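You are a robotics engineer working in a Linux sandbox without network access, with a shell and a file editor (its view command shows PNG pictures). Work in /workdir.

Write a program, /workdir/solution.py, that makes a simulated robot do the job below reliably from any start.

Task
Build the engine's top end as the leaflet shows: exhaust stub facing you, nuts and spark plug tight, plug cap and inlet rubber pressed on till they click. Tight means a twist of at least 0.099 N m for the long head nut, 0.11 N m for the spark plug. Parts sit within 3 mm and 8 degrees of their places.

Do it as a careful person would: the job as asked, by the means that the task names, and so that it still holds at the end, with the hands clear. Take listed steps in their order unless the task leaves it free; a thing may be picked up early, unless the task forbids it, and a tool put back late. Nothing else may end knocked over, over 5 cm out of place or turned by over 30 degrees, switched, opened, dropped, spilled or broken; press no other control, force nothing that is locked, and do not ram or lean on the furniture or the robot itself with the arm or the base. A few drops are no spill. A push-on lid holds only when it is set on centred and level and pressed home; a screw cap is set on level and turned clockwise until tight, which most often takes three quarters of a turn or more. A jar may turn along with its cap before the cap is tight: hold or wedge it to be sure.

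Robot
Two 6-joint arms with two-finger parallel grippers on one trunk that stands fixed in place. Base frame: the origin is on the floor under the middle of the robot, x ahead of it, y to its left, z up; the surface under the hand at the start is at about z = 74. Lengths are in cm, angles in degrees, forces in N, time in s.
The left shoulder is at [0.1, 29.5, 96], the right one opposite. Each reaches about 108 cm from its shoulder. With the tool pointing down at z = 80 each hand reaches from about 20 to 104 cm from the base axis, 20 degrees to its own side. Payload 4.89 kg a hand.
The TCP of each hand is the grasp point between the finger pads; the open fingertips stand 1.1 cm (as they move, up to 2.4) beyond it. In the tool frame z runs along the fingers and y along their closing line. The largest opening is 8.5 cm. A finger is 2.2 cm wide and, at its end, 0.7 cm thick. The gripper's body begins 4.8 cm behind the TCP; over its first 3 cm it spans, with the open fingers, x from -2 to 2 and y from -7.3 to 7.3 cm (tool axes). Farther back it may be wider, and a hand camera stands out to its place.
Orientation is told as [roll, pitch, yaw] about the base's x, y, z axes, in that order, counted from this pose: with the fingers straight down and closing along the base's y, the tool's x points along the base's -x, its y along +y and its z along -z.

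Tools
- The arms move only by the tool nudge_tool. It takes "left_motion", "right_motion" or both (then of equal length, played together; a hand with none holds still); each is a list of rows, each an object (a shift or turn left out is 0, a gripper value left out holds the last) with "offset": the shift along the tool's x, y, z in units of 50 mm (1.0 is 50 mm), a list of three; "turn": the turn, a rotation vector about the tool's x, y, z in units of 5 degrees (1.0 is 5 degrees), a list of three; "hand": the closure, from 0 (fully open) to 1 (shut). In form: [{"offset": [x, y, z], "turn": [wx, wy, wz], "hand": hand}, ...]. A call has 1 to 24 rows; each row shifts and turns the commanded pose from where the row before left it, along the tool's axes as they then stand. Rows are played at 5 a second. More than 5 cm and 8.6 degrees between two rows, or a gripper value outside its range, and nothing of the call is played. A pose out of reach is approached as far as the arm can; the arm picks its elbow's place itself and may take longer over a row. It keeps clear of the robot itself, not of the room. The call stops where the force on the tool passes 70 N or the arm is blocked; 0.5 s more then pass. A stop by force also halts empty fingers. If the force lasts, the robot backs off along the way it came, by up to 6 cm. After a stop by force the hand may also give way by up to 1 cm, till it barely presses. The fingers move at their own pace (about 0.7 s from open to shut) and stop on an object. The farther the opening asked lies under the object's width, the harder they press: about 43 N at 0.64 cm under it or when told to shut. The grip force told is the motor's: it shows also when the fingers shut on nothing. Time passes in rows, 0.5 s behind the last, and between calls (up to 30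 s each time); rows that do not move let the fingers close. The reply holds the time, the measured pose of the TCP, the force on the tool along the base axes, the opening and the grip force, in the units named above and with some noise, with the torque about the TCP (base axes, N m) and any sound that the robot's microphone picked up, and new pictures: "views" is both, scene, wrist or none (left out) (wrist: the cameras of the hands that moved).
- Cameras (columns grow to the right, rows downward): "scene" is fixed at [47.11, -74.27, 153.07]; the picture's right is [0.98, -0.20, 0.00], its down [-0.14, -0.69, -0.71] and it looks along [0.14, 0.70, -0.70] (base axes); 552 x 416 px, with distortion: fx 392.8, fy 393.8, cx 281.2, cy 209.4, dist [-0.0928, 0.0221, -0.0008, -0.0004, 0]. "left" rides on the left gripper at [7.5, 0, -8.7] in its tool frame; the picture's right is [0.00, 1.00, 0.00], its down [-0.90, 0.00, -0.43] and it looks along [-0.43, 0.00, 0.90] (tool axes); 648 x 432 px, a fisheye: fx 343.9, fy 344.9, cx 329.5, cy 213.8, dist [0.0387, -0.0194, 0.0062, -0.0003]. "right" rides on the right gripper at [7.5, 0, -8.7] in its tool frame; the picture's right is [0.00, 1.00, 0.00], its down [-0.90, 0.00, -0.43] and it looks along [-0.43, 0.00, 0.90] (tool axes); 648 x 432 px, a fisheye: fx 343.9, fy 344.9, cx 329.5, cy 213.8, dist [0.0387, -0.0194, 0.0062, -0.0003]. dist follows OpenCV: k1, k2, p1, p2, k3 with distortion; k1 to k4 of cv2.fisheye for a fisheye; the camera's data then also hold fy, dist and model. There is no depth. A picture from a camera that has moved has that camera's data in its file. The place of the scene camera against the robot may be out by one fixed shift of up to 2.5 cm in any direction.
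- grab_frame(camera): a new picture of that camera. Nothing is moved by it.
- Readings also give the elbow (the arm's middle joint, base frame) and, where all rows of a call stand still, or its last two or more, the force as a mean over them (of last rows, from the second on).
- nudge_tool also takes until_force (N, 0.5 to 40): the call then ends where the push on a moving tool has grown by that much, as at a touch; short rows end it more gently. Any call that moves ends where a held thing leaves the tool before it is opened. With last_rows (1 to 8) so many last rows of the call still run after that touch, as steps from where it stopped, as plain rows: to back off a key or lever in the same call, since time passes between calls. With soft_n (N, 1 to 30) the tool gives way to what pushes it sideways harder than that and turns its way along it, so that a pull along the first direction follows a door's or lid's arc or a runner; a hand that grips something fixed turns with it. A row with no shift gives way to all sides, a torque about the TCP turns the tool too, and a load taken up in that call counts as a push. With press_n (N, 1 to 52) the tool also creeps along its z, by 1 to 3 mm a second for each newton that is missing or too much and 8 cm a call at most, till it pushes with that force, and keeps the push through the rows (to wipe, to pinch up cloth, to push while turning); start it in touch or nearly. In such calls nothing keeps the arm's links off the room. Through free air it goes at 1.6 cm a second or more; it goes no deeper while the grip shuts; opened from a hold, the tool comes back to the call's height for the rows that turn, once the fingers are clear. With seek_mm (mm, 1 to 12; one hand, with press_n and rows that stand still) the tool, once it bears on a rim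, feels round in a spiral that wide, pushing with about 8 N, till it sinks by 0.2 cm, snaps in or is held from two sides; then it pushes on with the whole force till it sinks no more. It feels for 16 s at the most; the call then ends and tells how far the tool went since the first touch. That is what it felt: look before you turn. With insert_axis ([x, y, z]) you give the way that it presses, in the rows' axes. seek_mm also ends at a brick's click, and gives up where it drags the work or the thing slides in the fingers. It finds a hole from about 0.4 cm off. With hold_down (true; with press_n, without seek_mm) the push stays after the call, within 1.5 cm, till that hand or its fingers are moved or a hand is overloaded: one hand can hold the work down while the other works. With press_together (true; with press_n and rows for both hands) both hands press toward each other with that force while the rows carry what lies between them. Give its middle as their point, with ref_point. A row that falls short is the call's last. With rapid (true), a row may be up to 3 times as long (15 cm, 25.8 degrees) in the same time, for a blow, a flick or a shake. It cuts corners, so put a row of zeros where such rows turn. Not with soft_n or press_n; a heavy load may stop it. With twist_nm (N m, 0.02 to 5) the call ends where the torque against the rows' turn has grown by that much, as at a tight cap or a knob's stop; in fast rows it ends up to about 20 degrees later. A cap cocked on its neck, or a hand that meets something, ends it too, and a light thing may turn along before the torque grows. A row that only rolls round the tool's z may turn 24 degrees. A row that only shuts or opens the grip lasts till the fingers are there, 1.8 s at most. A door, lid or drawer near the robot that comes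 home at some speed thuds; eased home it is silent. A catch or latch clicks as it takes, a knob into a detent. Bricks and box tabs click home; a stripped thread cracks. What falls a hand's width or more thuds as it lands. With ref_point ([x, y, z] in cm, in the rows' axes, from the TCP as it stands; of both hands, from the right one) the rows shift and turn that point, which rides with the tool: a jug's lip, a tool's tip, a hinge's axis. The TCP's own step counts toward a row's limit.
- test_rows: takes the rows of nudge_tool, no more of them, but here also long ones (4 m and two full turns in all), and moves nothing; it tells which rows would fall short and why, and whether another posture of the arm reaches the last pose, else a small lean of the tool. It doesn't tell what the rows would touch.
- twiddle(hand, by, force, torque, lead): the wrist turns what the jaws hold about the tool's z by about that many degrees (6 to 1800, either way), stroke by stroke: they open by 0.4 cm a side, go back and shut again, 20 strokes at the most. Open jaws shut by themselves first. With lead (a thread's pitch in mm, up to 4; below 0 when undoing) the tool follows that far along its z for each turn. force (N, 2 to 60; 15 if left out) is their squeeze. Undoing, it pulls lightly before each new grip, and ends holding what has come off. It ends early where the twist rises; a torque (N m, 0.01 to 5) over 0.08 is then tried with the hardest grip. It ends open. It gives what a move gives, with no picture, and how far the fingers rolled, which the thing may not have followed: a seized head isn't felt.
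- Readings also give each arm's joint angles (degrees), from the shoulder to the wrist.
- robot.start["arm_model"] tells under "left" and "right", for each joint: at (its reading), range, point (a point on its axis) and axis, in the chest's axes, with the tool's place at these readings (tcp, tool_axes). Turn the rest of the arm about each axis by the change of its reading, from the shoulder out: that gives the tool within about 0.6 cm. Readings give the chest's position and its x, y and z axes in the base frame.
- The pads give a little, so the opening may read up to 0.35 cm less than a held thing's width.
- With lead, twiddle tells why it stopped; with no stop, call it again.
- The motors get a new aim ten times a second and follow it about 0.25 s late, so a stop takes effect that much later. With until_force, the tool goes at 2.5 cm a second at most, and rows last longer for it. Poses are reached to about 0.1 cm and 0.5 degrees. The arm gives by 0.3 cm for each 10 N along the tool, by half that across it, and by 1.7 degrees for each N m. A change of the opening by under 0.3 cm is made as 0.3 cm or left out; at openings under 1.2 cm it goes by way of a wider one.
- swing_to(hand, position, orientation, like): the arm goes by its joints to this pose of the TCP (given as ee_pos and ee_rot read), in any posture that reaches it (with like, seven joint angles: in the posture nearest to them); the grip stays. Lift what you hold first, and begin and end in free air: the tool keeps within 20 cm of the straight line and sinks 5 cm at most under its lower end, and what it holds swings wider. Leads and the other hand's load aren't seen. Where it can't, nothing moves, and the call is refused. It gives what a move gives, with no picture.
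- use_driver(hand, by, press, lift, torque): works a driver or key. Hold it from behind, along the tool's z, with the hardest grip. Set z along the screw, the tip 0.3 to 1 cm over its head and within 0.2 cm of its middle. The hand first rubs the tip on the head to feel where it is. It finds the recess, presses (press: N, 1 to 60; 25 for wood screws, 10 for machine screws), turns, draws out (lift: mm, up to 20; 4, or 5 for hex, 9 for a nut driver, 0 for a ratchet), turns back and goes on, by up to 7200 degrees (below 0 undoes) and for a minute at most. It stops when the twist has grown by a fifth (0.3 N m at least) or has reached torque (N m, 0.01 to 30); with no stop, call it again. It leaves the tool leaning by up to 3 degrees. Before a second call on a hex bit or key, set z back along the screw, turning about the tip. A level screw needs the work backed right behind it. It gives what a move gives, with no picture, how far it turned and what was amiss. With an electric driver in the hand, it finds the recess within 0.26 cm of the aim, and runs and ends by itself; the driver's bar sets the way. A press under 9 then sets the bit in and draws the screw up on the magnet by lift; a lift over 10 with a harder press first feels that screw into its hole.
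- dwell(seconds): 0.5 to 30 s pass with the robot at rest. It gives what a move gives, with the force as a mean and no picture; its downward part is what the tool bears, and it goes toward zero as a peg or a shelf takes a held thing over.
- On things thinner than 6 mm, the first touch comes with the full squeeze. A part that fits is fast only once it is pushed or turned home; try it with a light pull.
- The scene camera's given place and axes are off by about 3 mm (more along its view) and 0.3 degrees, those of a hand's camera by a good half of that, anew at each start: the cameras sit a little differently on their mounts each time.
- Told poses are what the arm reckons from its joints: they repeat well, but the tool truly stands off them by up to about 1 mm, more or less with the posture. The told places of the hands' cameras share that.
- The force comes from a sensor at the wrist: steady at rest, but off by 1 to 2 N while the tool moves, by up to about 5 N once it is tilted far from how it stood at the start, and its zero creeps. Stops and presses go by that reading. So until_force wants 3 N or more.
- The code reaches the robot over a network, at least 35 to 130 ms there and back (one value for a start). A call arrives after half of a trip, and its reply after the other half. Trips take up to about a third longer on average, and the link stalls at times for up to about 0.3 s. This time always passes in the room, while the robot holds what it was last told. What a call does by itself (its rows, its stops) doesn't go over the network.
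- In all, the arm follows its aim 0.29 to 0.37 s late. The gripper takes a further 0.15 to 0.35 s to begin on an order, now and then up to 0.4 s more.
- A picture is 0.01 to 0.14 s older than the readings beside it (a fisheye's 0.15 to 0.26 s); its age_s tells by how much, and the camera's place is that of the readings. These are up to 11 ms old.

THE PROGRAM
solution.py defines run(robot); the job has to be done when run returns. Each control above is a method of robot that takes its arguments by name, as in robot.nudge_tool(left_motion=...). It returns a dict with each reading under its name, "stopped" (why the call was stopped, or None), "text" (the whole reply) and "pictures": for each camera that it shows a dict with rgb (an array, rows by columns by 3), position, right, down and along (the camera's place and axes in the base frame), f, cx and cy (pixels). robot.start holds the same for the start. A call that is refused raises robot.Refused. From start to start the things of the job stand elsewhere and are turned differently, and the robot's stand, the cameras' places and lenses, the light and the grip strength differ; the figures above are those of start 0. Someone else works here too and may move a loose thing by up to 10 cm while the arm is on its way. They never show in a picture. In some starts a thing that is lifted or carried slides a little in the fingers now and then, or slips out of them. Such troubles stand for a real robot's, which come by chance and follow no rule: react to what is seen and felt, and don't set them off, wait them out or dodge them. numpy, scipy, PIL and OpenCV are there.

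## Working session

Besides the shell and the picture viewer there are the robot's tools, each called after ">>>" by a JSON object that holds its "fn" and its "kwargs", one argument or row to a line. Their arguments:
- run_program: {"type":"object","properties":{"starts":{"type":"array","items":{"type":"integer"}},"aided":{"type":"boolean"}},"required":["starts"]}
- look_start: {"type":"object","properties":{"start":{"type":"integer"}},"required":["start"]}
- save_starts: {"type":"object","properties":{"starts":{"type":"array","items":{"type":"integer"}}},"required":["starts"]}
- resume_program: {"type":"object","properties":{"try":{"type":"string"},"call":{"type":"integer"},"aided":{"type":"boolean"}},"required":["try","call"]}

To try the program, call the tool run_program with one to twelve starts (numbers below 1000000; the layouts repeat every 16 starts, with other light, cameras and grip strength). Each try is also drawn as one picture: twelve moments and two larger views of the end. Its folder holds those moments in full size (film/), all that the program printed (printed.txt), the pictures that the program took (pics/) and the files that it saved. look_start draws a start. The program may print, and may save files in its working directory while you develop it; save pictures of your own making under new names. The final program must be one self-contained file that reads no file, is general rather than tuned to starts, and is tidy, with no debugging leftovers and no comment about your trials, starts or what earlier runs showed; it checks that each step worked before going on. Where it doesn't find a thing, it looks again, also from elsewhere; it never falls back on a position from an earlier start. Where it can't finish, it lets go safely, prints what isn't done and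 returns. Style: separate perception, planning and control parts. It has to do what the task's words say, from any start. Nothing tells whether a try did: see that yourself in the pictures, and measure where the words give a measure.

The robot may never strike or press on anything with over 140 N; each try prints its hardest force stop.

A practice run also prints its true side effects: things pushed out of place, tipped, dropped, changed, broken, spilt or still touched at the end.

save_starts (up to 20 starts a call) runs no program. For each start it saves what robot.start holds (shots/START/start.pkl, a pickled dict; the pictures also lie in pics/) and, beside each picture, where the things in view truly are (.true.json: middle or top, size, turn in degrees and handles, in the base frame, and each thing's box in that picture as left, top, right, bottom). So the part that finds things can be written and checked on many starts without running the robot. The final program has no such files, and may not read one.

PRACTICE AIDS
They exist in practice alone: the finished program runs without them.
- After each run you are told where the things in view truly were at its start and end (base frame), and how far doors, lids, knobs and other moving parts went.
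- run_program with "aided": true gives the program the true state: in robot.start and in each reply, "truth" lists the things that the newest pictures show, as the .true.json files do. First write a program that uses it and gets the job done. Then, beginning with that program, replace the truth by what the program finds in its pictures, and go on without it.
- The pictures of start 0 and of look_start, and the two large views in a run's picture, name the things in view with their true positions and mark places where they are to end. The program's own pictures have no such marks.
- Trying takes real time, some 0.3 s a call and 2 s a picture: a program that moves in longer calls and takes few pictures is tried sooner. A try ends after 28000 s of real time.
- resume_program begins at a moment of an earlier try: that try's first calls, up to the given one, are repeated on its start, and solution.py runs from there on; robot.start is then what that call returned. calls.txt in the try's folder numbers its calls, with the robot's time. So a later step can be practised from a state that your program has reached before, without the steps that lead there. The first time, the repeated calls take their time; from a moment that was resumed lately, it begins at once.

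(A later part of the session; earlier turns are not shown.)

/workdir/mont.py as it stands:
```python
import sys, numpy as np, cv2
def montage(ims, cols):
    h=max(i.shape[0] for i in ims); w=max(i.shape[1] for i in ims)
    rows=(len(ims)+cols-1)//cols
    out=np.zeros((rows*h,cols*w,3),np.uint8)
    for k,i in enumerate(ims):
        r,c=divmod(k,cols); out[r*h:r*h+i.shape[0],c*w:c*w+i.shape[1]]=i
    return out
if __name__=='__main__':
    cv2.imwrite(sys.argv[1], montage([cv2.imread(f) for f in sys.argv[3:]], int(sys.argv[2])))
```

```bash
cd /workdir; grep -n "detect washer board\|detect gasket rack" runs/019_start3/log.txt | cut -c1-200; sed -n '/==== washer/,$p' runs/019_start3/log.txt | cut -c1-170 | head -60; python3 - <<'EOF'
import json,glob
for f in sorted(glob.glob('/workdir/shots/3/pics/*.true.json')):
    d=json.load(open(f)); 
    for t in d['things']:
        if 'washer' in t['name'] or 'board' in t['name'] or 'rest' in t['name']: print(f[-20:],t['name'],t['centre'],t['yaw'],t['size'])
EOF
```

```text
12:  30   44.8 detect washer board v[9, 10]: [ 80.28 -27.81  73.95] c0.74 s0.54; [90.44 23.68 73.97] c0.36 s0.49
13:  30   44.8 detect gasket rack v[9, 10]: [84.3  26.37 73.9 ] c0.68 s0.75; [ 84.78 -28.89  73.98] c0.42 s0.30
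 274  552.7 ==== washer (-2.9, 2.9)
 274  552.7 plan right cost 0.86 lean 0 open 3.0 direct True
 277  567.4    . r 18  [ 72.02 -24.51  84.24] w 8.5 g 0.1 F [ 0.3 -0.6 -0.4] Tz 0.06 
 280  572.6    . r 15  [ 73.17 -21.69  85.04] w 8.5 g 0.0 F [ 0.3 -0.6 -0.1] Tz -0.02 
 282  573.6 detect washer v[56, 57]: [ 71.39 -20.18  75.75] c0.48 s0.96; [ 79.57 -11.26  74.88] c0.20 s0.44; [ 69.36 -10.92  74.89] c0.09 s0.38
 282  573.6 plan right cost 0.71 lean 0 open 3.0 direct True
 283  580.2    . r 22  [ 71.32 -20.16  83.68] w 3.08 g 0.0 F [ 0.2 -0.2 -0.4] Tz 0.0 
 285  581.3 again v58 s0.91/0.96 d[-0.07 -0.03  0.  ]
 287  584.8    . r 7 {'until_force': 5} [ 71.33 -20.21  77.96] w 3.08 g 0.1 F [ 0.1 -0.7  0.1] Tz 0.01 
 288  586.7    . r 2  [ 71.37 -20.2   78.21] w 0.0 g 28.9 F [-0.1 -0.5  5.1] Tz 0.01 
 290  589.9    . r 2  [ 71.38 -20.2   78.22] w 3.01 g 0.1 F [ 0.4 -0.1 -0.2] Tz -0.01 
 291  591.6 SETBACK the fingers missed the washer
 291  591.6 plan right cost 0.69 lean 0 open 3.0 direct True
 292  595.9    . r 9  [ 73.02 -22.12  84.96] w 8.5 g 0.1 F [ 0.1 -0.1  0. ] Tz 0.02 
 295  601.8    . r 19  [ 73.41 -23.67  84.34] w 8.5 g 0.0 F [ 0.3 -0.2 -0.2] Tz 0.03 
 297  602.9 detect washer v[59, 60]: [ 71.45 -20.    75.76] c0.47 s0.85; [ 78.91 -11.59  75.8 ] c0.22 s0.38; [ 69.19 -11.26  74.88] c0.12 s0.35
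 297  602.9 plan right cost 0.53 lean 0 open 3.0 direct True
 298  608.8    . r 20  [ 71.46 -20.03  83.73] w 3.01 g 0.0 F [ 0.9 -0.3 -0.9] Tz -0.01 
 300  609.8 again v61 s0.92/0.85 d[-0.13 -0.04 -0.  ]
 304  615.7    . r 7 {'until_force': 5} [ 71.33 -19.98  77.96] w 3.01 g 0.0 F [-0.6 -0.2  2. ] Tz 0.0 
 305  617.4    . r 2  [ 71.37 -20.    78.18] w 0.0 g 29.0 F [-0.2 -0.8  7.4] Tz 0.0 
 307  620.4    . r 2  [ 71.37 -20.    78.19] w 3.01 g 0.1 F [ 0.3 -0.3 -0.7] Tz 0.0 
 308  622.2 SETBACK the fingers missed the washer
 308  622.2 plan right cost 0.51 lean 0 open 3.0 direct True
 309  626.4    . r 7  [ 73.04 -21.97  84.89] w 8.5 g 0.1 F [ 0.  -0.2 -0.2] Tz 0.01 
 312  632.4    . r 19  [ 73.51 -23.59  84.41] w 8.5 g 0.1 F [ 0.1 -0.1 -0.4] Tz 0.03 
 314  633.4 detect washer v[62, 63]: [ 71.47 -19.94  75.77] c0.48 s0.75; [ 79.56 -11.29  74.88] c0.19 s0.45
 314  633.4 plan right cost 0.60 lean 0 open 3.0 direct True
 315  639.4    . r 20  [ 71.49 -19.97  83.71] w 3.04 g 0.1 F [ 0.4 -0.3 -0.9] Tz -0.01 
 317  640.4 again v64 s0.83/0.75 d[-0.08 -0.04 -0.  ]
 319  644.0    . r 7 {'until_force': 5} [ 71.37 -19.99  77.98] w 3.04 g 0.0 F [ 0.3 -0.4  1.2] Tz 0.0 
 320  645.7    . r 2  [ 71.4  -19.95  78.22] w 0.0 g 29.2 F [-0.8  0.1  7.6] Tz -0.01 
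 322  649.1    . r 2  [ 71.39 -19.94  78.23] w 3.01 g 0.0 F [ 0.4 -0.6 -1.1] Tz -0.01 
 323  650.9 SETBACK the fingers missed the washer
 323  650.9 plan right cost 0.58 lean 0 open 3.0 direct True
 324  655.1    . r 7  [ 73.03 -21.93  84.93] w 8.5 g 0.0 F [ 0.   0.  -0.6] Tz 0.01 
 327  661.2    . r 19  [ 73.55 -23.48  84.33] w 8.5 g 0.0 F [-0.3 -0.2 -0.1] Tz 0.02 
 329  662.2 detect washer v[65, 66]: [ 71.41 -20.36  75.78] c0.46 s0.64; [ 79.63 -10.9   74.88] c0.20 s0.42
 329  662.2 plan right cost 0.66 lean 0 open 3.0 direct True
 330  669.0    . r 23  [ 71.38 -20.42  83.82] w 2.97 g 0.1 F [-0.1  0.3 -0.7] Tz 0.0 
 332  670.0 again v67 s0.93/0.64 d[-0.12 -0.05  0.  ]
 336  675.9    . r 7 {'until_force': 5} [ 71.32 -20.39  78.  ] w 2.97 g 0.1 F [ 0.3 -0.7  0.1] Tz 0.01 
 337  677.6    . r 2  [ 71.35 -20.4   78.21] w 0.0 g 28.8 F [-0.4 -0.5  4.2] Tz 0.0 
 339  680.8    . r 2  [ 71.35 -20.4   78.22] w 3.01 g 0.0 F [-0.1 -0.2 -0.5] Tz 0.0 
 340  682.6 SETBACK the fingers missed the washer
 340  682.6 plan right cost 0.64 lean 0 open 3.0 direct True
 341  687.2    . r 9  [ 73.   -22.31  84.89] w 8.5 g 0.1 F [ 0.1 -0.2 -0.8] Tz 0.0 
 344  693.3    . r 19  [ 73.47 -23.96  84.4 ] w 8.5 g 0.1 F [ 0.1 -0.5  0.2] Tz 0.01 
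 346  694.3 detect washer v[68, 69]: [ 71.45 -20.69  75.79] c0.45 s0.62; [ 79.55 -11.31  74.88] c0.21 s0.46
 346  694.3 plan right cost 0.71 lean 0 open 3.0 direct True
 347  698.8    . r 11  [ 71.45 -20.7   83.78] w 3.01 g 0.0 F [ 0.  -0.4 -0.6] Tz -0.01 
 349  699.8 again v70 s0.95/0.62 d[ 0.03 -0.01 -0.  ]
 351  703.4    . r 7 {'until_force': 5} [ 71.49 -20.72  77.97] w 3.01 g 0.0 F [-0.3 -0.3  0.9] Tz 0.0 
 352  705.5    . r 2  [ 71.55 -20.68  78.2 ] w 0.0 g 28.8 F [-0.2 -0.1  6.5] Tz -0.02 
 354  708.8    . r 2  [ 71.54 -20.68  78.21] w 3.01 g 0.1 F [-0.3 -0.3 -0.5] Tz -0.02 
 355  710.5 SETBACK the fingers missed the washer
 355  710.5 plan right cost 0.70 lean 0 open 3.0 direct True
 356  714.8    . r 7  [ 69.71 -21.8   85.03] w 8.5 g 0.0 F [ 0.1  0.  -0.9] Tz -0.01 
 359  720.8    . r 19  [ 70.27 -25.94  83.68] w 8.5 g 0.0 F [ 0.1  0.  -0.6] Tz 0.07 
 361  721.9 detect washer v[71, 72]: [ 71.47 -20.78  75.79] c0.32 s0.66
s/000_left.true.json head washer [71.4, -20.2, 75.8] -84.0 [1.8, 1.6, 0.2]
s/000_left.true.json head washer [71.9, -25.6, 75.8] -84.0 [1.8, 1.6, 0.2]
s/000_left.true.json head washer [72.5, -31.1, 75.8] -84.0 [1.8, 1.6, 0.2]
s/000_left.true.json head washer [73.0, -36.6, 75.8] -84.0 [1.8, 1.6, 0.2]
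/000_right.true.json head washer [71.4, -20.2, 75.8] -84.0 [1.8, 1.6, 0.2]
/000_right.true.json head washer [71.9, -25.6, 75.8] -84.0 [1.8, 1.6, 0.2]
/000_right.true.json head washer [72.5, -31.1, 75.8] -84.0 [1.8, 1.6, 0.2]
/000_right.true.json head washer [73.0, -36.6, 75.8] -84.0 [1.8, 1.6, 0.2]
/000_scene.true.json head washer [71.4, -20.2, 75.8] -84.0 [1.8, 1.6, 0.2]
/000_scene.true.json head washer [71.9, -25.6, 75.8] -84.0 [1.8, 1.6, 0.2]
/000_scene.true.json head washer [72.5, -31.1, 75.8] -84.0 [1.8, 1.6, 0.2]
/000_scene.true.json head washer [73.0, -36.6, 75.8] -84.0 [1.8, 1.6, 0.2]
```

```bash
cd /workdir; cat src/a_geometry.py | sed -n 95,263p
```

```text
def ramp(values, low, high):
    return np.clip((values - low) / (high - low), 0, 1)


def lattice(reach, step, heights=(0.0,)):
    """Offsets on a level square grid."""
    span = np.arange(-round(reach / step), round(reach / step) + 1) * step
    return np.array(list(itertools.product(span, span, heights)))


def circle(radius, x=0.0, y=0.0, corners=32, phase=0.0):
    a = np.radians(phase) + np.arange(corners) * 2 * np.pi / corners
    return np.c_[x + radius * np.cos(a), y + radius * np.sin(a)]


def hexagon(across_flats):
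    return circle(across_flats / math.sqrt(3), corners=6, phase=30)


def rectangle(x0, x1, y0, y1):
    return np.array([[x0, y0], [x1, y0], [x1, y1], [x0, y1]], float)


def rounded_square(side, radius):
    a = np.radians([q * 90 + k * 18 for q in range(4) for k in range(6)])
    middles = np.repeat([[1, 1], [-1, 1], [-1, -1], [1, -1]], 6, axis=0) * (side / 2 - radius)
    return middles + radius * np.c_[np.cos(a), np.sin(a)]


class Prism:
    """A convex outline drawn up from z0 to z1, narrowed to `taper` at the top and set at `place`.

    tone is +1 for a thing brighter than its background, -1 for a darker one, 0 if it may be either.
    edges names those worth looking for: t(op), b(ottom), s(ides).
    """

    def __init__(self, outline, z0, z1, taper=1.0, place=np.eye(4), tone=0, edges='tbs'):
        middle = outline.mean(0)
        low = np.c_[outline, np.full(len(outline), z0)]
        high = np.c_[middle + (outline - middle) * taper, np.full(len(outline), z1)]
        self.low, self.high = apply(place, low), apply(place, high)
        self.up = place[:3, 2]
        self.sides = unit(np.cross(np.roll(self.low, -1, 0) - self.low, self.high - self.low))
        self.normals = np.vstack([self.sides, self.up, -self.up])
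        self.offsets = np.sum(self.normals * np.vstack([self.low, self.high[:1], self.low[:1]]), 1)
        self.tone, self.edges = tone, edges
        corners = np.r_[self.low, self.high]
        self.wire = np.r_[corners, (corners + np.r_[np.roll(self.low, 1, 0), np.roll(self.high, 1, 0)]) / 2]

    def segments(self):
        """Each edge as (start, end, normal of one face, normal of the other, tone, always shown)."""
        for i, side in enumerate(self.sides):
            j = (i + 1) % len(self.sides)
            if 't' in self.edges:
                yield self.high[i], self.high[j], self.up, side, self.tone, False
            if 'b' in self.edges:
                yield self.low[i], self.low[j], -self.up, side, self.tone, False
            if 's' in self.edges:
                yield self.low[i], self.high[i], self.sides[i - 1], side, self.tone, False

    def distance(self, points):
        """A lower bound of the distance from the solid, negative inside."""
        return (points @ self.normals.T - self.offsets).max(-1)

    def hides(self, points, eye, grown=-0.02):
        start = points @ self.normals.T - self.offsets - grown
        rate = (eye - points) @ self.normals.T
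        crossing = -start / np.where(np.abs(rate) < 1e-9, 1e-9, rate)
        enter = np.where(rate < 0, crossing, 0).max(1)
        leave = np.where(rate >= 0, crossing, 1).min(1)
        return np.maximum(enter, 0) < np.minimum(leave, 1)


class Mark:
    """An outline on a flat face that looks up (or down): a hole or a patch. tone is that of its inside."""

    def __init__(self, outline, z, tone=-1, facing=1):
        self.points = np.c_[outline, np.full(len(outline), z)]
        self.tone, self.facing = tone, facing

    def segments(self):
        for a, b in zip(self.points, np.roll(self.points, -1, 0)):
            yield a, b, Z * self.facing, unit(np.cross(b - a, Z)), self.tone, True


class Line:
    """A single edge that shows from the side `facing`; tone is that of the side away from `outward`."""

    def __init__(self, start, end, facing, outward, tone):
        self.edge = np.array(start, float), np.array(end, float), facing, outward, tone, True

    def segments(self):
        yield self.edge


class Shape:
    """A rigid thing made of prisms and marks, with its edges sampled every `spacing`."""

    def __init__(self, pieces, spacing=0.25):
        self.solids = [p for p in pieces if isinstance(p, Prism)]
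        rows = []
        for a, b, first, second, tone, mark in (s for p in pieces for s in p.segments()):
            count = max(1, round(np.linalg.norm(b - a) / spacing))
            for k in range(count):
                rows.append(np.r_[a + (b - a) * (k + 0.5) / count, unit(b - a), first, second, tone, mark])
        rows = np.array(rows).reshape(-1, 14)
        self.points, self.tangents, self.first, self.second = (rows[:, i:i + 3] for i in (0, 3, 6, 9))
        self.tones, self.marks = rows[:, 12], rows[:, 13] > 0
        self.creases = np.sum(self.first * self.second, 1) < 0.6
        self.corners = np.vstack([np.r_[s.low, s.high] for s in self.solids] or [self.points])
        self.box = self.corners.min(0), self.corners.max(0)

    def relief(self):
        """The same shape without the low slab that other things may lie on."""
        return Shape([solid for solid in self.solids if solid.high[:, 2].max() > 1.0], 5.0)

    def hides(self, points, eye, grown=-0.02):
        hidden = np.zeros(len(points), bool)
        middle, size = (self.box[0] + self.box[1]) / 2, np.linalg.norm(self.box[1] - self.box[0]) / 2
        near = np.linalg.norm(np.cross(unit(points - eye), middle - eye), axis=1) < size + 0.2
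        if near.any():
            hidden[near] = np.any([solid.hides(points[near], eye, grown) for solid in self.solids] or [hidden[near]], 0)
        return hidden

    def distance(self, points, beyond=np.inf):
        """A lower bound of each point's distance from the shape, which is only rough past `beyond`."""
        distance = np.linalg.norm(np.maximum(np.maximum(self.box[0] - points, points - self.box[1]), 0), axis=-1)
        near = distance < beyond
        if near.any():
            distance[near] = np.min([s.distance(points[near]) for s in self.solids], 0)
        return distance

    def edges_seen_from(self, eye, creases=True):
        """Points, tangents, outward directions and tones of the edges that show from `eye`."""
        toward = eye - self.points
        first, second = np.sum(self.first * toward, 1) > 0, np.sum(self.second * toward, 1) > 0
        outline = (first != second) & ~self.marks
        shown = outline | (self.marks & first) | (creases & self.creases & first & second & ~self.marks)
        shown[shown] = ~self.hides(self.points[shown], eye)
        outward = np.where(self.marks[:, None], self.second, self.first + self.second)
        return self.points[shown], self.tangents[shown], unit(outward[shown]), (self.tones * (outline | self.marks))[shown]


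def hidden_by(placed, points, eye):
    """Which of the points these (shape, pose) pairs hide from `eye`."""
    hidden = np.zeros(len(points), bool)
    for shape, place in placed:
        back = inverse(place)
        hidden[~hidden] = shape.hides(apply(back, points[~hidden]), apply(back, eye))
    return hidden


class Assembly:
    """Some (shape, pose) pairs that are seen as one shape."""

    def __init__(self, placed):
        self.placed = placed

    def edges_seen_from(self, eye, creases=True):
        edges = []
        for shape, place in self.placed:
            points, tangents, outward, tones = shape.edges_seen_from(apply(inverse(place), eye), creases)
            points = apply(place, points)
            shown = ~hidden_by([other for other in self.placed if other[0] is not shape], points, eye)
            edges.append((points[shown], tangents[shown] @ place[:3, :3].T, outward[shown] @ place[:3, :3].T, tones[shown]))
        return [np.concatenate(column) for column in zip(*edges)]
```

```bash
cd /workdir; cat dev/show.py; python3 dev/show.py 019_start3 58,61 1.0
```

```text
exec(open('/workdir/dev/lib.py').read())
ns=list(map(int,sys.argv[2].split(','))); V=runviews(sys.argv[1],set(ns)); sc=float(sys.argv[3]) if len(sys.argv)>3 else 0.75
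crop=tuple(map(int,sys.argv[4].split(','))) if len(sys.argv)>4 else None
ims=[]
for n in ns:
    im=raw(V[n],scale=sc,crop=crop); cv2.putText(im,str(n),(4,16),0,0.55,(0,0,255),2); ims.append(im)
save(ims,min(len(ims),max(1,1500//ims[0].shape[1])))
```

View /workdir/v/a.png

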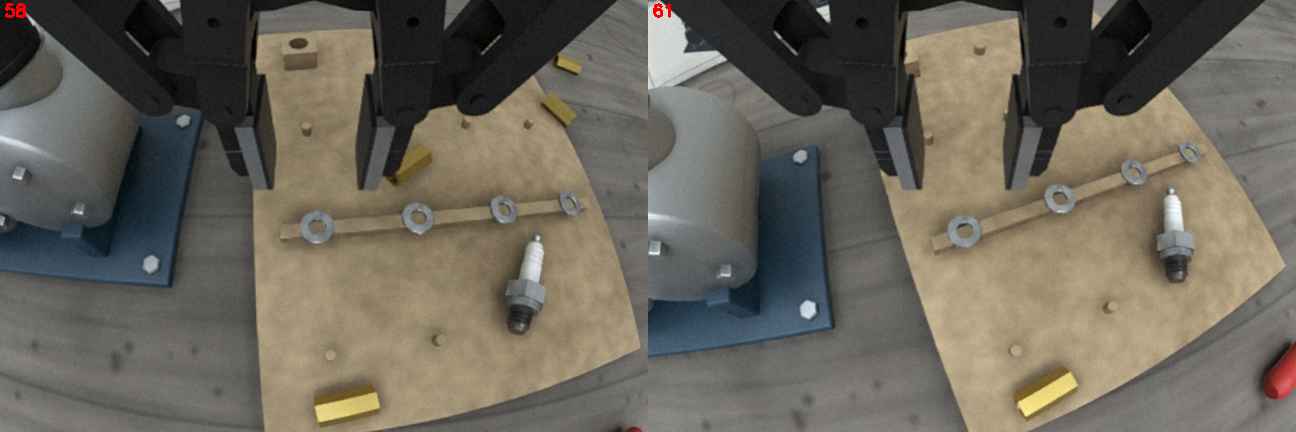

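```bash
cd /workdir; cat dev/t_world.py; cat dev/lib.py | cut -c1-200; cat dev/t_plan.py; cat dev/ed.py; sed -n 1,94p src/a_geometry.py
```

```text
src=open('/workdir/dev/t_plan.py').read(); exec(src[:src.index("if __name__")])
for s in map(int,sys.argv[1:]):
    views,e=cached_survey(s); m=e.pose[:3,3] if hasattr(e,'pose') else e[:3,3]
    j=Job(FakeRobot(s)); j.scout.take_stock(views,m,STOCK); w=j.world
    pickle.dump(([(t.kind.name,t.pose) for t in w.things],w.outline),open(f'/workdir/dev/world{s}.pkl','wb'))
    T=truth(s); bad=[]
    for t in w.things:
        ts=[x for x in T if NAMES.get(x['name']) is t.kind]
        if t.kind.radius or t.kind is WASHER:
            d=min([flat_distance(x['centre'],t.middle) for x in ts] or [-1])
            if d>0.6 or d<0: bad.append('%s %s b%.2f d%.1f(n%d)'%(t.kind.name,t.middle.round(0),t.belief,d,len(ts)))
    print(s,len(w.things),w.outline.min(0).round(),bad,'guesses',['%s %.2f'%(t.kind.name[:5],t.belief) for t in j.scout.guesses if t.belief>.1],flush=True)
import glob, pickle, sys
sys.path.insert(0,'/workdir')
for _f in sorted(glob.glob('/workdir/src/*.py')):
    exec(compile(open(_f).read(), _f, 'exec'))
from mont import montage
np.set_printoptions(precision=3,suppress=True,linewidth=170)
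def told_axes(p): 
    u,_,vt=np.linalg.svd(np.array([p['right'],p['down'],p['along']]).T); return u@vt
def mkview(p, tcp, w, mount=None):
    R=told_axes(p)@CAMERA_MOUNT[:3,:3].T
    tool=pose(tcp,R)
    return View(p, tool@(CAMERA_MOUNT if mount is None else mount), tool, w)
def startview(s,c,mount=None):
    d=pickle.load(open(f'/workdir/shots/{s}/start.pkl','rb'))
    return mkview(d['pictures'][c], d[c+'_ee_pos'], d[c+'_width'], mount)
def overlay(view, pts_list, zoom=4, pad=15, gamma=1.0, centre=None, half=None, flip=True):
    """pts_list: list of world point arrays"""
    uvs=[view.project(p) for p in pts_list]
    allp=np.vstack(uvs) if uvs else None
    if centre is None:
        lo=np.maximum(allp.min(0)-pad,0).astype(int); hi=np.minimum(allp.max(0)+pad,view.size).astype(int)
    else:
        c=view.project(np.array(centre,float)) if len(centre)==3 else np.array(centre)
        lo=np.maximum(c-half,0).astype(int); hi=np.minimum(c+half,view.size).astype(int)
    if (hi-lo).min()<2: return np.zeros((10,10,3),np.uint8)
    im=((view.rgb[lo[1]:hi[1],lo[0]:hi[0],::-1]/255)**gamma*255).astype(np.uint8)
    im=cv2.resize(im,None,fx=zoom,fy=zoom,interpolation=cv2.INTER_CUBIC)
    for uv,col in zip(uvs,itertools.cycle([(0,0,255),(0,255,0),(255,0,255),(255,255,0),(0,255,255)])):
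        for q in uv:
            q=((q-lo+0.5)*zoom-0.5)
            if np.abs(q).max()<5000: cv2.circle(im,(int(round(q[0]*4)),int(round(q[1]*4))),4,col,-1,cv2.LINE_AA,2)
    return np.ascontiguousarray(im[::-1,::-1]) if flip else im
def drawfit(f, place, zoom=4, **kw):
    out=[]
    for v in f.views:
        p=f.edges(v,place)[0]
        if len(p): out.append(overlay(v,[apply(v.tool@place if f.riding else place,p)],zoom,**kw))
    return out
def save(ims,cols=2,name='a'):
    cv2.imwrite(f'/workdir/v/{name}.png',montage(ims,cols))
def calib(p,tcp):
    v=mkview(p,tcp,8.53); f=EdgeFitter(open_pad_edges(),[v],riding=True,hand=False)
    g=np.array([[x,y,z] for x in np.arange(-.5,.51,.05) for y in np.arange(-.5,.51,.05) for z in (-.4,-.2,0,.2,.4)])
    r=f.refine(f.search([np.eye(4)],g,1.0)[0][1],[.3,.3,.3,.15,.15,.15],reaches=(3,2,2,1.5),about=CAMERA_MOUNT[:3,3])
    return inverse(r.pose)@CAMERA_MOUNT
def loadviews(path):
    P=pickle.load(open(path,'rb')); M={}
    for n,p in P.items():
        if p['side'] not in M and p['w']>8.4: M[p['side']]=calib(p,p['tcp'])
    return {n:mkview(p,p['tcp'],p['w'],M[p['side']]) for n,p in P.items()}
def tri(obs,flip=True):
    A=np.zeros((3,3));b=np.zeros(3)
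    for v,uv in obs:
        r=v.rays(np.array([647-uv[0],431-uv[1]] if flip else uv,float));M=np.eye(3)-np.outer(r,r);A+=M;b+=M@v.eye
    return np.linalg.solve(A,b)
def ortho(v,frame,half,res=0.02,grid=1.0,gamma=1.0):
    """frame x -> up in image, y -> left"""
    g=np.arange(half,-half,-res); G=np.stack(np.meshgrid(g,g,indexing='ij'),-1); G=np.dstack([G,np.zeros(G.shape[:2])])
    uv=v.project(apply(frame,G)).astype(np.float32)
    im=cv2.remap(v.rgb,uv,None,cv2.INTER_CUBIC)[...,::-1]; im=np.ascontiguousarray(((np.clip(im,0,255)/255)**gamma*255).astype(np.uint8))
    if grid:
        for a in np.arange(-int(half),half,grid):
            for b in np.arange(-int(half),half,grid):
                cv2.circle(im,(int(round((half-b)/res)),int(round((half-a)/res))),2 if (a==0 or b==0) else 1,(0,0,255),-1)
    return im
def fitdims(make,q,views,place,freedom,steps=6,fixed=(),reach=(3,3,2,2,1.5,1.5),**kw):
    q=dict(q); names=[k for k in q if k not in fixed]
    for it in range(steps):
        sh=make(**q); f=EdgeFitter(sh,views,**kw); r=f.refine(place,freedom,reaches=(reach[it],)*2); place=r.pose
        from scipy.spatial import cKDTree
        alts=[]
        for k in names:
            s2=make(**{**q,k:q[k]+1e-4})
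            if len(s2.points)!=len(sh.points): s2=make(**{**q,k:q[k]-1e-4}); alts.append((sh.points-s2.points)/1e-4)
            else: alts.append((s2.points-sh.points)/1e-4)
        tree=cKDTree(sh.points); A=[];D=[];W=[]
        fr=np.maximum(freedom,1e-4)*np.r_[1,1,1,np.radians([1,1,1])]
        for v in views:
            p,n,t=f.edges(v,place)
            if not len(p): continue
            idx=tree.query(p)[1]; w=apply(place,p); uv=v.project(w); d,st=f.match(v,uv,n,t,reach[it])
            S=np.stack([np.sum((v.project(w+1e-3*e)-uv)*n,1)*1e3 for e in (X,Y,Z)],1)
            A.append(np.c_[np.stack([np.sum(S*(a[idx]@place[:3,:3].T),1) for a in alts],1),S,np.cross(w-place[:3,3],S)]);D.append(d);W.append(st**2/(st**2+36))
        A=np.vstack(A);D=np.concatenate(D);W=np.concatenate(W);x=np.zeros(A.shape[1]);pr=np.diag(np.r_[np.full(len(names),4.0),fr**-2.0])
        for _ in range(5):
            w=W/(1+((D-A@x)/(0.4*reach[it]))**2)**2; H=(A.T*w)@A+pr; x=np.linalg.solve(H,(A.T*w)@D)
        for k,dx in zip(names,x): q[k]+=dx
        x=x[len(names):]; place=pose(place[:3,3]+x[:3],Rotation.from_rotvec(x[3:]).as_matrix()@place[:3,:3])
    sd=np.sqrt(np.diag(np.linalg.inv(H)))
    print(' '.join(f'{k}={q[k]:.3f}({s:.2f})' for k,s in zip(names,sd)),'| at',place[:3,3],'yaw %.2f'%heading(place[:3,0]),'z',place[:3,2],'support %.2f'%r.support)
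    return q,place,EdgeFitter(make(**q),views,**kw)
def loadshots(run):
    P=pickle.load(open(f'/workdir/runs/{run}/shots.pkl','rb'))
    return {n:View(p,p['camera'],p['tool'],p['width']) for n,p in P.items()}
def raw(v,flip=True,scale=1.0,crop=None):
    im=v.rgb[...,::-1].astype(np.uint8)
    if crop: im=im[crop[1]:crop[3],crop[0]:crop[2]]
    if flip: im=im[::-1,::-1]
    return cv2.resize(np.ascontiguousarray(im),None,fx=scale,fy=scale,interpolation=cv2.INTER_AREA if scale<1 else cv2.INTER_CUBIC)
import json
SURVEYS={int(p.split('start')[1]):p.split('/')[-1] for p in sorted(glob.glob('/workdir/runs/01[67]_start*'))}
def truth(s):
    T={}
    for f in glob.glob(f'/workdir/shots/{s}/pics/*.true.json'):
        for t in json.load(open(f))['things']: T[(t['name'],tuple(t['centre']))]=t
    return list(T.values())
def survey_views(s):
    P=pickle.load(open(f'/workdir/runs/{SURVEYS[s]}/shots.pkl','rb')); out=[]
    for side in ('left','right'):
        vs=[View(p,p['camera'],p['tool'],p['width']) for n,p in P.items() if n.startswith(side)]
        m=measure_mount(vs); out+=[View(p,p['tool']@m,p['tool'],p['width']) for n,p in P.items() if n.startswith(side)]
    return out
NAMES={'green base gasket':GREEN,'copper head gasket':COPPER,'cylinder barrel':BARREL,'cylinder head':HEAD,'dowel sleeve':DOWEL,'head washer':WASHER,'long head nut':NUT,'spark plug':PLUG,'red plug cap
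_SV={}
def cached_survey(s):
    if not _SV: _SV.update(pickle.load(open('/workdir/dev/surveys.pkl','rb')))
    return [View(*a) for a in _SV[s][0]], _SV[s][1]
KINDS={k.name:k for k in STOCK}
def runviews(run, want=None):
    """views of a traced run, numbered from 1"""
    out={}; n=0
    with open(glob.glob(f'/workdir/runs/{run}*')[0]+'/views.pkl','rb') as f:
        while True:
            try: d=pickle.load(f)
            except (EOFError,pickle.UnpicklingError): break
            n+=1
            if want is not None and n not in want:
                if n>max(want): break
                continue
            v=View(dict(d,rgb=cv2.imdecode(d['jpg'],1)),d['camera'],d['tool'],d['width']); v.n=n; v.side=d['side']
            v.world=World(74.0); v.world.things=[Thing(KINDS[k],p,fitted=f_) for k,p,f_ in d.get('world',[])]
            v.load=(KINDS[d['load'][0]],d['load'][1]) if 'load' in d else None
            out[n]=v
    return out
import time
exec(open('/workdir/dev/lib.py').read())
KINDS={k.name:k for k in STOCK}
class FakeRobot:
    class Refused(Exception): pass
    def __init__(self,s): self.start=pickle.load(open(f'/workdir/shots/{s}/start.pkl','rb'))
def job_for(s):
    j=Job(FakeRobot(s))
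    th,j.world.outline=pickle.load(open(f'/workdir/dev/world{s}.pkl','rb')); j.world.things=[Thing(KINDS[n],p) for n,p in th]
    return j
if __name__=='__main__':
  for s in map(int,sys.argv[1:]):
    j=job_for(s); w=j.world; out=[]; T0=time.time()
    for place in LEAFLET_STEPS:
        c=w.loose(place.kind)
        if not c: out.append(place.kind.name[:4]+':none'); continue
        t=c[0]; t0=time.time(); arm,grips,direct=j.plan(t,place)
        txt=f"{place.kind.name[:6]}:{arm.side[0]}"+('%.1f/%d'%(grips[0].cost,angle_between(grips[0].tool[:3,2],-Z)) if grips else 'NOGRIP')+('' if direct else ' INDIRECT')
        w.things.remove(t); f=Thing(place.kind,w.engine@shift(*place.spot,place.seat),fitted=True); w.things.append(f)
        try:
            if place.kind is DOWEL: a,o=j.fastener.best_arm(lambda arm: clear_grips(j.crew.planners(arm,[f]),seated_grips(f),arm.joints)); txt+=f'+{a.side[0]}%.1f'%o[0].cost
            if place.kind in (RUBBER,CAP): a,o=j.fastener.best_arm(lambda arm: pushes_for(j.crew.planners(arm,[f]),f,arm.joints)); txt+=f'+{a.side[0]}%.1f'%o[0].cost
            if place.kind in SPANNERS:
                fl,h=SPANNERS[place.kind]; a,o=j.fastener.best_arm(lambda arm: strokes_for(j.crew.planners(arm,[f])((fl,fl*1.155+.9),False),f.pose,h,fl,arm.joints)); txt+=f'+{a.side[0]}%.1f/%d/%d'%(o[0].cost,angle_between(o[0].grip[:3,2],-Z),o[0].sweep)
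        except Setback: txt+='+FAIL'
        out.append(txt)
    print(s,'%.0fs'%(time.time()-T0),' '.join(out),flush=True)
def sub(path, old, new, count=1):
    path='/workdir/src/'+path if '/' not in path else path
    s=open(path).read()
    assert old in s, (path, old[:80])
    open(path,'w').write(s.replace(old,new,count))
def between(path, start, end, new):
    path='/workdir/src/'+path if '/' not in path else path
    s=open(path).read(); a=s.index(start); b=s.index(end,a+1) if end else len(s)
    open(path,'w').write(s[:a]+new+s[b:])
import contextlib
import functools
import itertools
import math
from dataclasses import dataclass, replace

import cv2
import numpy as np
from scipy import ndimage
from scipy.spatial.transform import Rotation

# ======================================================================================
# Geometry: poses are 4 x 4 matrices, lengths are in cm, angles in degrees
# ======================================================================================

X, Y, Z = np.eye(3)


def unit(v):
    v = np.asarray(v, float)
    return v / np.maximum(np.linalg.norm(v, axis=-1, keepdims=True), 1e-12)


def pose(position=(0, 0, 0), axes=None):
    t = np.eye(4)
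    t[:3, 3] = position
    if axes is not None:
        t[:3, :3] = axes
    return t


def shift(x=0.0, y=0.0, z=0.0):
    return pose((x, y, z))


def turn(axis, degrees):
    return pose(axes=Rotation.from_rotvec(unit(axis) * math.radians(degrees)).as_matrix())


def inverse(t):
    return pose(-t[:3, :3].T @ t[:3, 3], t[:3, :3].T)


def apply(t, points):
    return np.asarray(points, float) @ t[:3, :3].T + t[:3, 3]


def moved(t, offset):
    return pose(t[:3, 3] + offset, t[:3, :3])


def nearest_rotation(matrix):
    u, _, vt = np.linalg.svd(matrix)
    return u @ vt


def rotation_between(a, b):
    """Rotation vector (base axes, radians) that takes the axes of pose a to those of pose b."""
    return Rotation.from_matrix(b[:3, :3] @ a[:3, :3].T).as_rotvec()


def blend(a, b, share):
    """The pose that lies this share of the way from a to b."""
    spin = Rotation.from_rotvec(share * rotation_between(a, b)).as_matrix()
    return pose(a[:3, 3] + share * (b[:3, 3] - a[:3, 3]), spin @ a[:3, :3])


def gap(a, b):
    """The distance and the angle between two poses."""
    return float(np.linalg.norm(b[:3, 3] - a[:3, 3])), math.degrees(np.linalg.norm(rotation_between(a, b)))


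def angle_between(u, v):
    return math.degrees(math.acos(np.clip(unit(u) @ unit(v), -1, 1)))


def heading(direction):
    return math.degrees(math.atan2(direction[1], direction[0]))


def level(degrees):
    return np.array([math.cos(math.radians(degrees)), math.sin(math.radians(degrees)), 0.0])


def wrap(degrees, period=360.0):
    return (degrees + period / 2) % period - period / 2


def flat_distance(a, b):
    return math.hypot(a[0] - b[0], a[1] - b[1])


def upright(position, yaw=0.0):
    return pose(position) @ turn(Z, yaw)
```

```bash
cd /workdir; cat src/c_fit.py
```

```text
# ======================================================================================
# Perception: pictures, and fitting a shape's edges to them
# ======================================================================================

def sample(image, uv):
    """Bilinear values of an image at the pixels uv (any leading dimensions)."""
    flat = np.nan_to_num(uv, nan=-9.0).reshape(-1, 2).astype(np.float32)
    width = 1000
    padded = np.resize(flat, (-(-len(flat) // width), width, 2))
    values = cv2.remap(image, padded, None, cv2.INTER_LINEAR, borderMode=cv2.BORDER_REPLICATE)
    return values.reshape((-1,) + image.shape[2:])[:len(flat)].reshape(uv.shape[:-1] + image.shape[2:])


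class View:
    """A fisheye picture with the pose of its camera (x right, y down, z ahead) and of the hand that bears it."""

    def __init__(self, picture, camera, tool, width):
        self.rgb = np.asarray(picture['rgb'], np.float32)
        self.focal = np.array([picture['f'], picture['fy']], float)
        self.centre = np.array([picture['cx'], picture['cy']], float)
        self.distortion = np.array(picture['dist'], float)[:4]
        self.tool, self.width = tool, round(width, 1)
        self.camera, self.eye = camera, camera[:3, 3]
        self.size = np.array(self.rgb.shape[1::-1])
        self.smooth = cv2.GaussianBlur(self.rgb, (0, 0), 0.7)
        self.cache = {}

    def seat(self, mount):
        """Puts the camera at a newly measured pose in the tool frame."""
        self.camera = self.tool @ mount
        self.eye = self.camera[:3, 3]

    def project(self, points):
        local = (points - self.eye) @ self.camera[:3, :3]
        radius = np.maximum(np.hypot(local[..., 0], local[..., 1]), 1e-9)
        theta = np.minimum(np.arctan2(radius, local[..., 2]), 1.5)
        k, t = self.distortion, theta * theta
        bent = theta * (1 + t * (k[0] + t * (k[1] + t * (k[2] + t * k[3]))))
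        return local[..., :2] * (bent / radius)[..., None] * self.focal + self.centre

    def rays(self, uv):
        xy = (np.asarray(uv, float) - self.centre) / self.focal
        bent = np.maximum(np.linalg.norm(xy, axis=-1, keepdims=True), 1e-9)
        theta, k = bent, self.distortion
        for _ in range(5):
            t = theta * theta
            theta = bent / (1 + t * (k[0] + t * (k[1] + t * (k[2] + t * k[3]))))
        return np.concatenate([xy / bent * np.sin(theta), np.cos(theta)], -1) @ self.camera[:3, :3].T

    def on_level(self, uv, z):
        rays = self.rays(uv)
        return self.eye + rays * (z - self.eye[2]) / np.minimum(rays[..., 2:], -1e-3)

    def inside(self, uv, margin=4):
        return np.all((uv >= margin) & (uv <= self.size - 1 - margin), -1)

    def shades(self, uv):
        """Light, red and yellow of each pixel, as log ratios to the greyish colour that prevails at the pixels uv."""
        logs = np.log(self.smooth + 10)
        some = sample(logs, uv)
        middle = np.median(some[np.argsort(np.ptp(some, axis=1))[:len(some) // 2 + 1]], 0)
        for _ in range(3):
            middle = np.median(some[np.argsort(np.ptp(some - middle, axis=1))[:len(some) // 2 + 1]], 0)
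        return (logs - middle) @ np.array([[1 / 3, 1, 0.5], [1 / 3, -1, 0.5], [1 / 3, 0, -1]], np.float32)

    def behind_hand(self, points, grown=0.1):
        to_tool = inverse(self.tool)
        return hand_shape(self.width).hides(apply(to_tool, points), apply(to_tool, self.eye), grown)

    def covered_by(self, placed):
        """A mask of the pixels that these (shape, pose) pairs cover."""
        mask = np.zeros(self.rgb.shape[:2], np.uint8)
        for shape, place in placed:
            for solid in shape.solids:
                points = apply(place, solid.wire)
                points = points[unit(points - self.eye) @ self.camera[:3, 2] > 0.15]
                if len(points) > 2:
                    hull = cv2.convexHull(np.round(8 * self.project(points)).astype(np.int32))
                    cv2.fillConvexPoly(mask, hull, 1, shift=3)
        return mask


@dataclass
class Fit:
    pose: np.ndarray
    support: float
    count: int
    spread: np.ndarray = None


class EdgeFitter:
    """Finds the pose of a shape from its edges in some views.

    `tint` weighs red, green and blue into the channel in which the shape's tones hold.
    `others` are (shape, pose) pairs that may hide it. With `riding`, poses count from each view's tool.
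    """

    def __init__(self, shape, views, tint=(0.33, 0.34, 0.33), others=(), creases=True, riding=False, hand=True):
        self.shape, self.views, self.others = shape, views, others
        self.tint, self.creases, self.riding, self.hand = np.array(tint, np.float32), creases, riding, hand

    def edges(self, view, place):
        """The visible edge points (in the shape's frame), their normals in the picture and their tones."""
        place = view.tool @ place if self.riding else place
        points, tangents, outward, tones = self.shape.edges_seen_from(apply(inverse(place), view.eye), self.creases)
        world = apply(place, points)
        uv = view.project(world)
        along = view.project(apply(place, points + 0.02 * tangents)) - uv
        out = view.project(apply(place, points + 0.02 * outward)) - uv
        normals = unit(along[:, ::-1] * [1, -1])
        normals *= np.where(np.sum(normals * out, 1) < 0, -1, 1)[:, None]
        scale = 0.02 * view.focal[0] / np.linalg.norm(world - view.eye, axis=1)
        keep = view.inside(uv) & (np.linalg.norm(along, axis=1) > 0.2 * scale)
        if self.hand:
            keep &= ~view.behind_hand(world)
        keep[keep] = ~hidden_by(self.others, world[keep], view.eye)
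        return points[keep], normals[keep], tones[keep]

    def strength(self, change, tones):
        """How much a colour change per pixel (outward) looks like an edge of these tones."""
        signed = np.maximum(-tones * (change @ self.tint), 0)
        return np.where(tones == 0, np.sqrt(np.mean(change ** 2, -1)), signed)

    def search(self, starts, offsets, blur=1.5, keep=1):
        """The best-looking poses among `starts` each moved by each of `offsets`, as (score, pose)."""
        found = []
        for place in starts:
            total, count = np.zeros(len(offsets)), 0
            for view in self.views:
                points, normals, tones = self.edges(view, place)
                if not len(points):
                    continue
                thin = max(1, len(points) // 150)
                points, normals, tones = points[::thin], normals[::thin], tones[::thin]
                if blur not in view.cache:
                    view.cache[blur] = cv2.GaussianBlur(view.rgb, (0, 0), blur)
                trial = apply(place, points) + offsets[:, None]
                uv = view.project(apply(view.tool, trial) if self.riding else trial)
                change = sample(view.cache[blur], uv + blur * normals) - sample(view.cache[blur], uv - blur * normals)
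                strength = self.strength(change, tones)
                total += np.sum(strength / (strength + 25), 1)
                count += len(points)
            best = int(np.argmax(total))
            found.append((total[best] / (count + 10), moved(place, offsets[best])))
        return sorted(found, key=lambda f: -f[0])[:keep]

    def match(self, view, uv, normals, tones, reach):
        """Distance to the likeliest edge along each normal, and that edge's strength."""
        steps = np.arange(-reach - 1.5, reach + 1.6, 0.5)
        line = uv[:, None] + steps[:, None] * normals[:, None]
        beside = normals[:, None, ::-1] * [1, -1]
        profile = sum(sample(view.smooth, line + k * beside) for k in (-1, 0, 1)) / 3
        strength = self.strength(profile[:, 2:] - profile[:, :-2], tones[:, None])
        steps = steps[2:-2]
        before, middle, after = strength[:, :-2], strength[:, 1:-1], strength[:, 2:]
        merit = np.where((middle >= before) & (middle > after), middle / (middle + 12), 0) * np.exp(-0.7 * (steps / reach) ** 2)
        best = np.argmax(merit, 1)
        pick = np.arange(len(uv)), best
        bend = np.minimum(before[pick] - 2 * middle[pick] + after[pick], -1e-6)
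        distance = steps[best] + 0.25 * np.clip((before[pick] - after[pick]) / bend, -1, 1)
        return distance, np.where(merit[pick] > 0, middle[pick], 0)

    def refine(self, place, freedom, reaches=(5, 4, 3, 2, 2, 1.5), about=None):
        """Least squares on edge distances. freedom: how far the pose may be off, in x, y, z and about them."""
        freedom = np.maximum(np.asarray(freedom, float), 1e-4) * np.r_[1, 1, 1, np.radians([1, 1, 1])]
        prior, total = np.diag(freedom ** -2.0), np.zeros(6)
        support, count, information = 0.0, 0, prior
        for reach in reaches:
            pivot = place[:3, 3] if about is None else about
            slopes, distances, strengths = [np.zeros((0, 6))], [np.zeros(0)], [np.zeros(0)]
            for view in self.views:
                points, normals, tones = self.edges(view, place)
                if not len(points):
                    continue
                frame = view.tool if self.riding else np.eye(4)
                points = apply(place, points)
                uv = view.project(apply(frame, points))
                distance, strength = self.match(view, uv, normals, tones, reach)
                slope = np.stack([np.sum((view.project(apply(frame, points + 1e-3 * e)) - uv) * normals, 1) * 1e3
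                                  for e in (X, Y, Z)], 1)
                slopes.append(np.c_[slope, np.cross(points - pivot, slope)])
                distances.append(distance)
                strengths.append(strength)
            slope, distance, strength = np.vstack(slopes), np.concatenate(distances), np.concatenate(strengths)
            step = np.zeros(6)
            for _ in range(4):
                weight = strength ** 2 / (strength ** 2 + 36) / (1 + ((distance - slope @ step) / (0.3 * reach)) ** 2) ** 2
                information = prior + (slope.T * weight) @ slope
                step = np.linalg.solve(information, (slope.T * weight) @ distance - prior @ total)
            total += step
            spin = pose(axes=Rotation.from_rotvec(step[3:]).as_matrix())
            place = pose(pivot + step[:3]) @ spin @ pose(-pivot) @ place
            count = len(distance)
            support = float(np.sum((np.abs(distance - slope @ step) < 1.0) & (strength > 3)) / (count + 5))
        return Fit(place, support, count, np.sqrt(np.diag(np.linalg.inv(information))))
```

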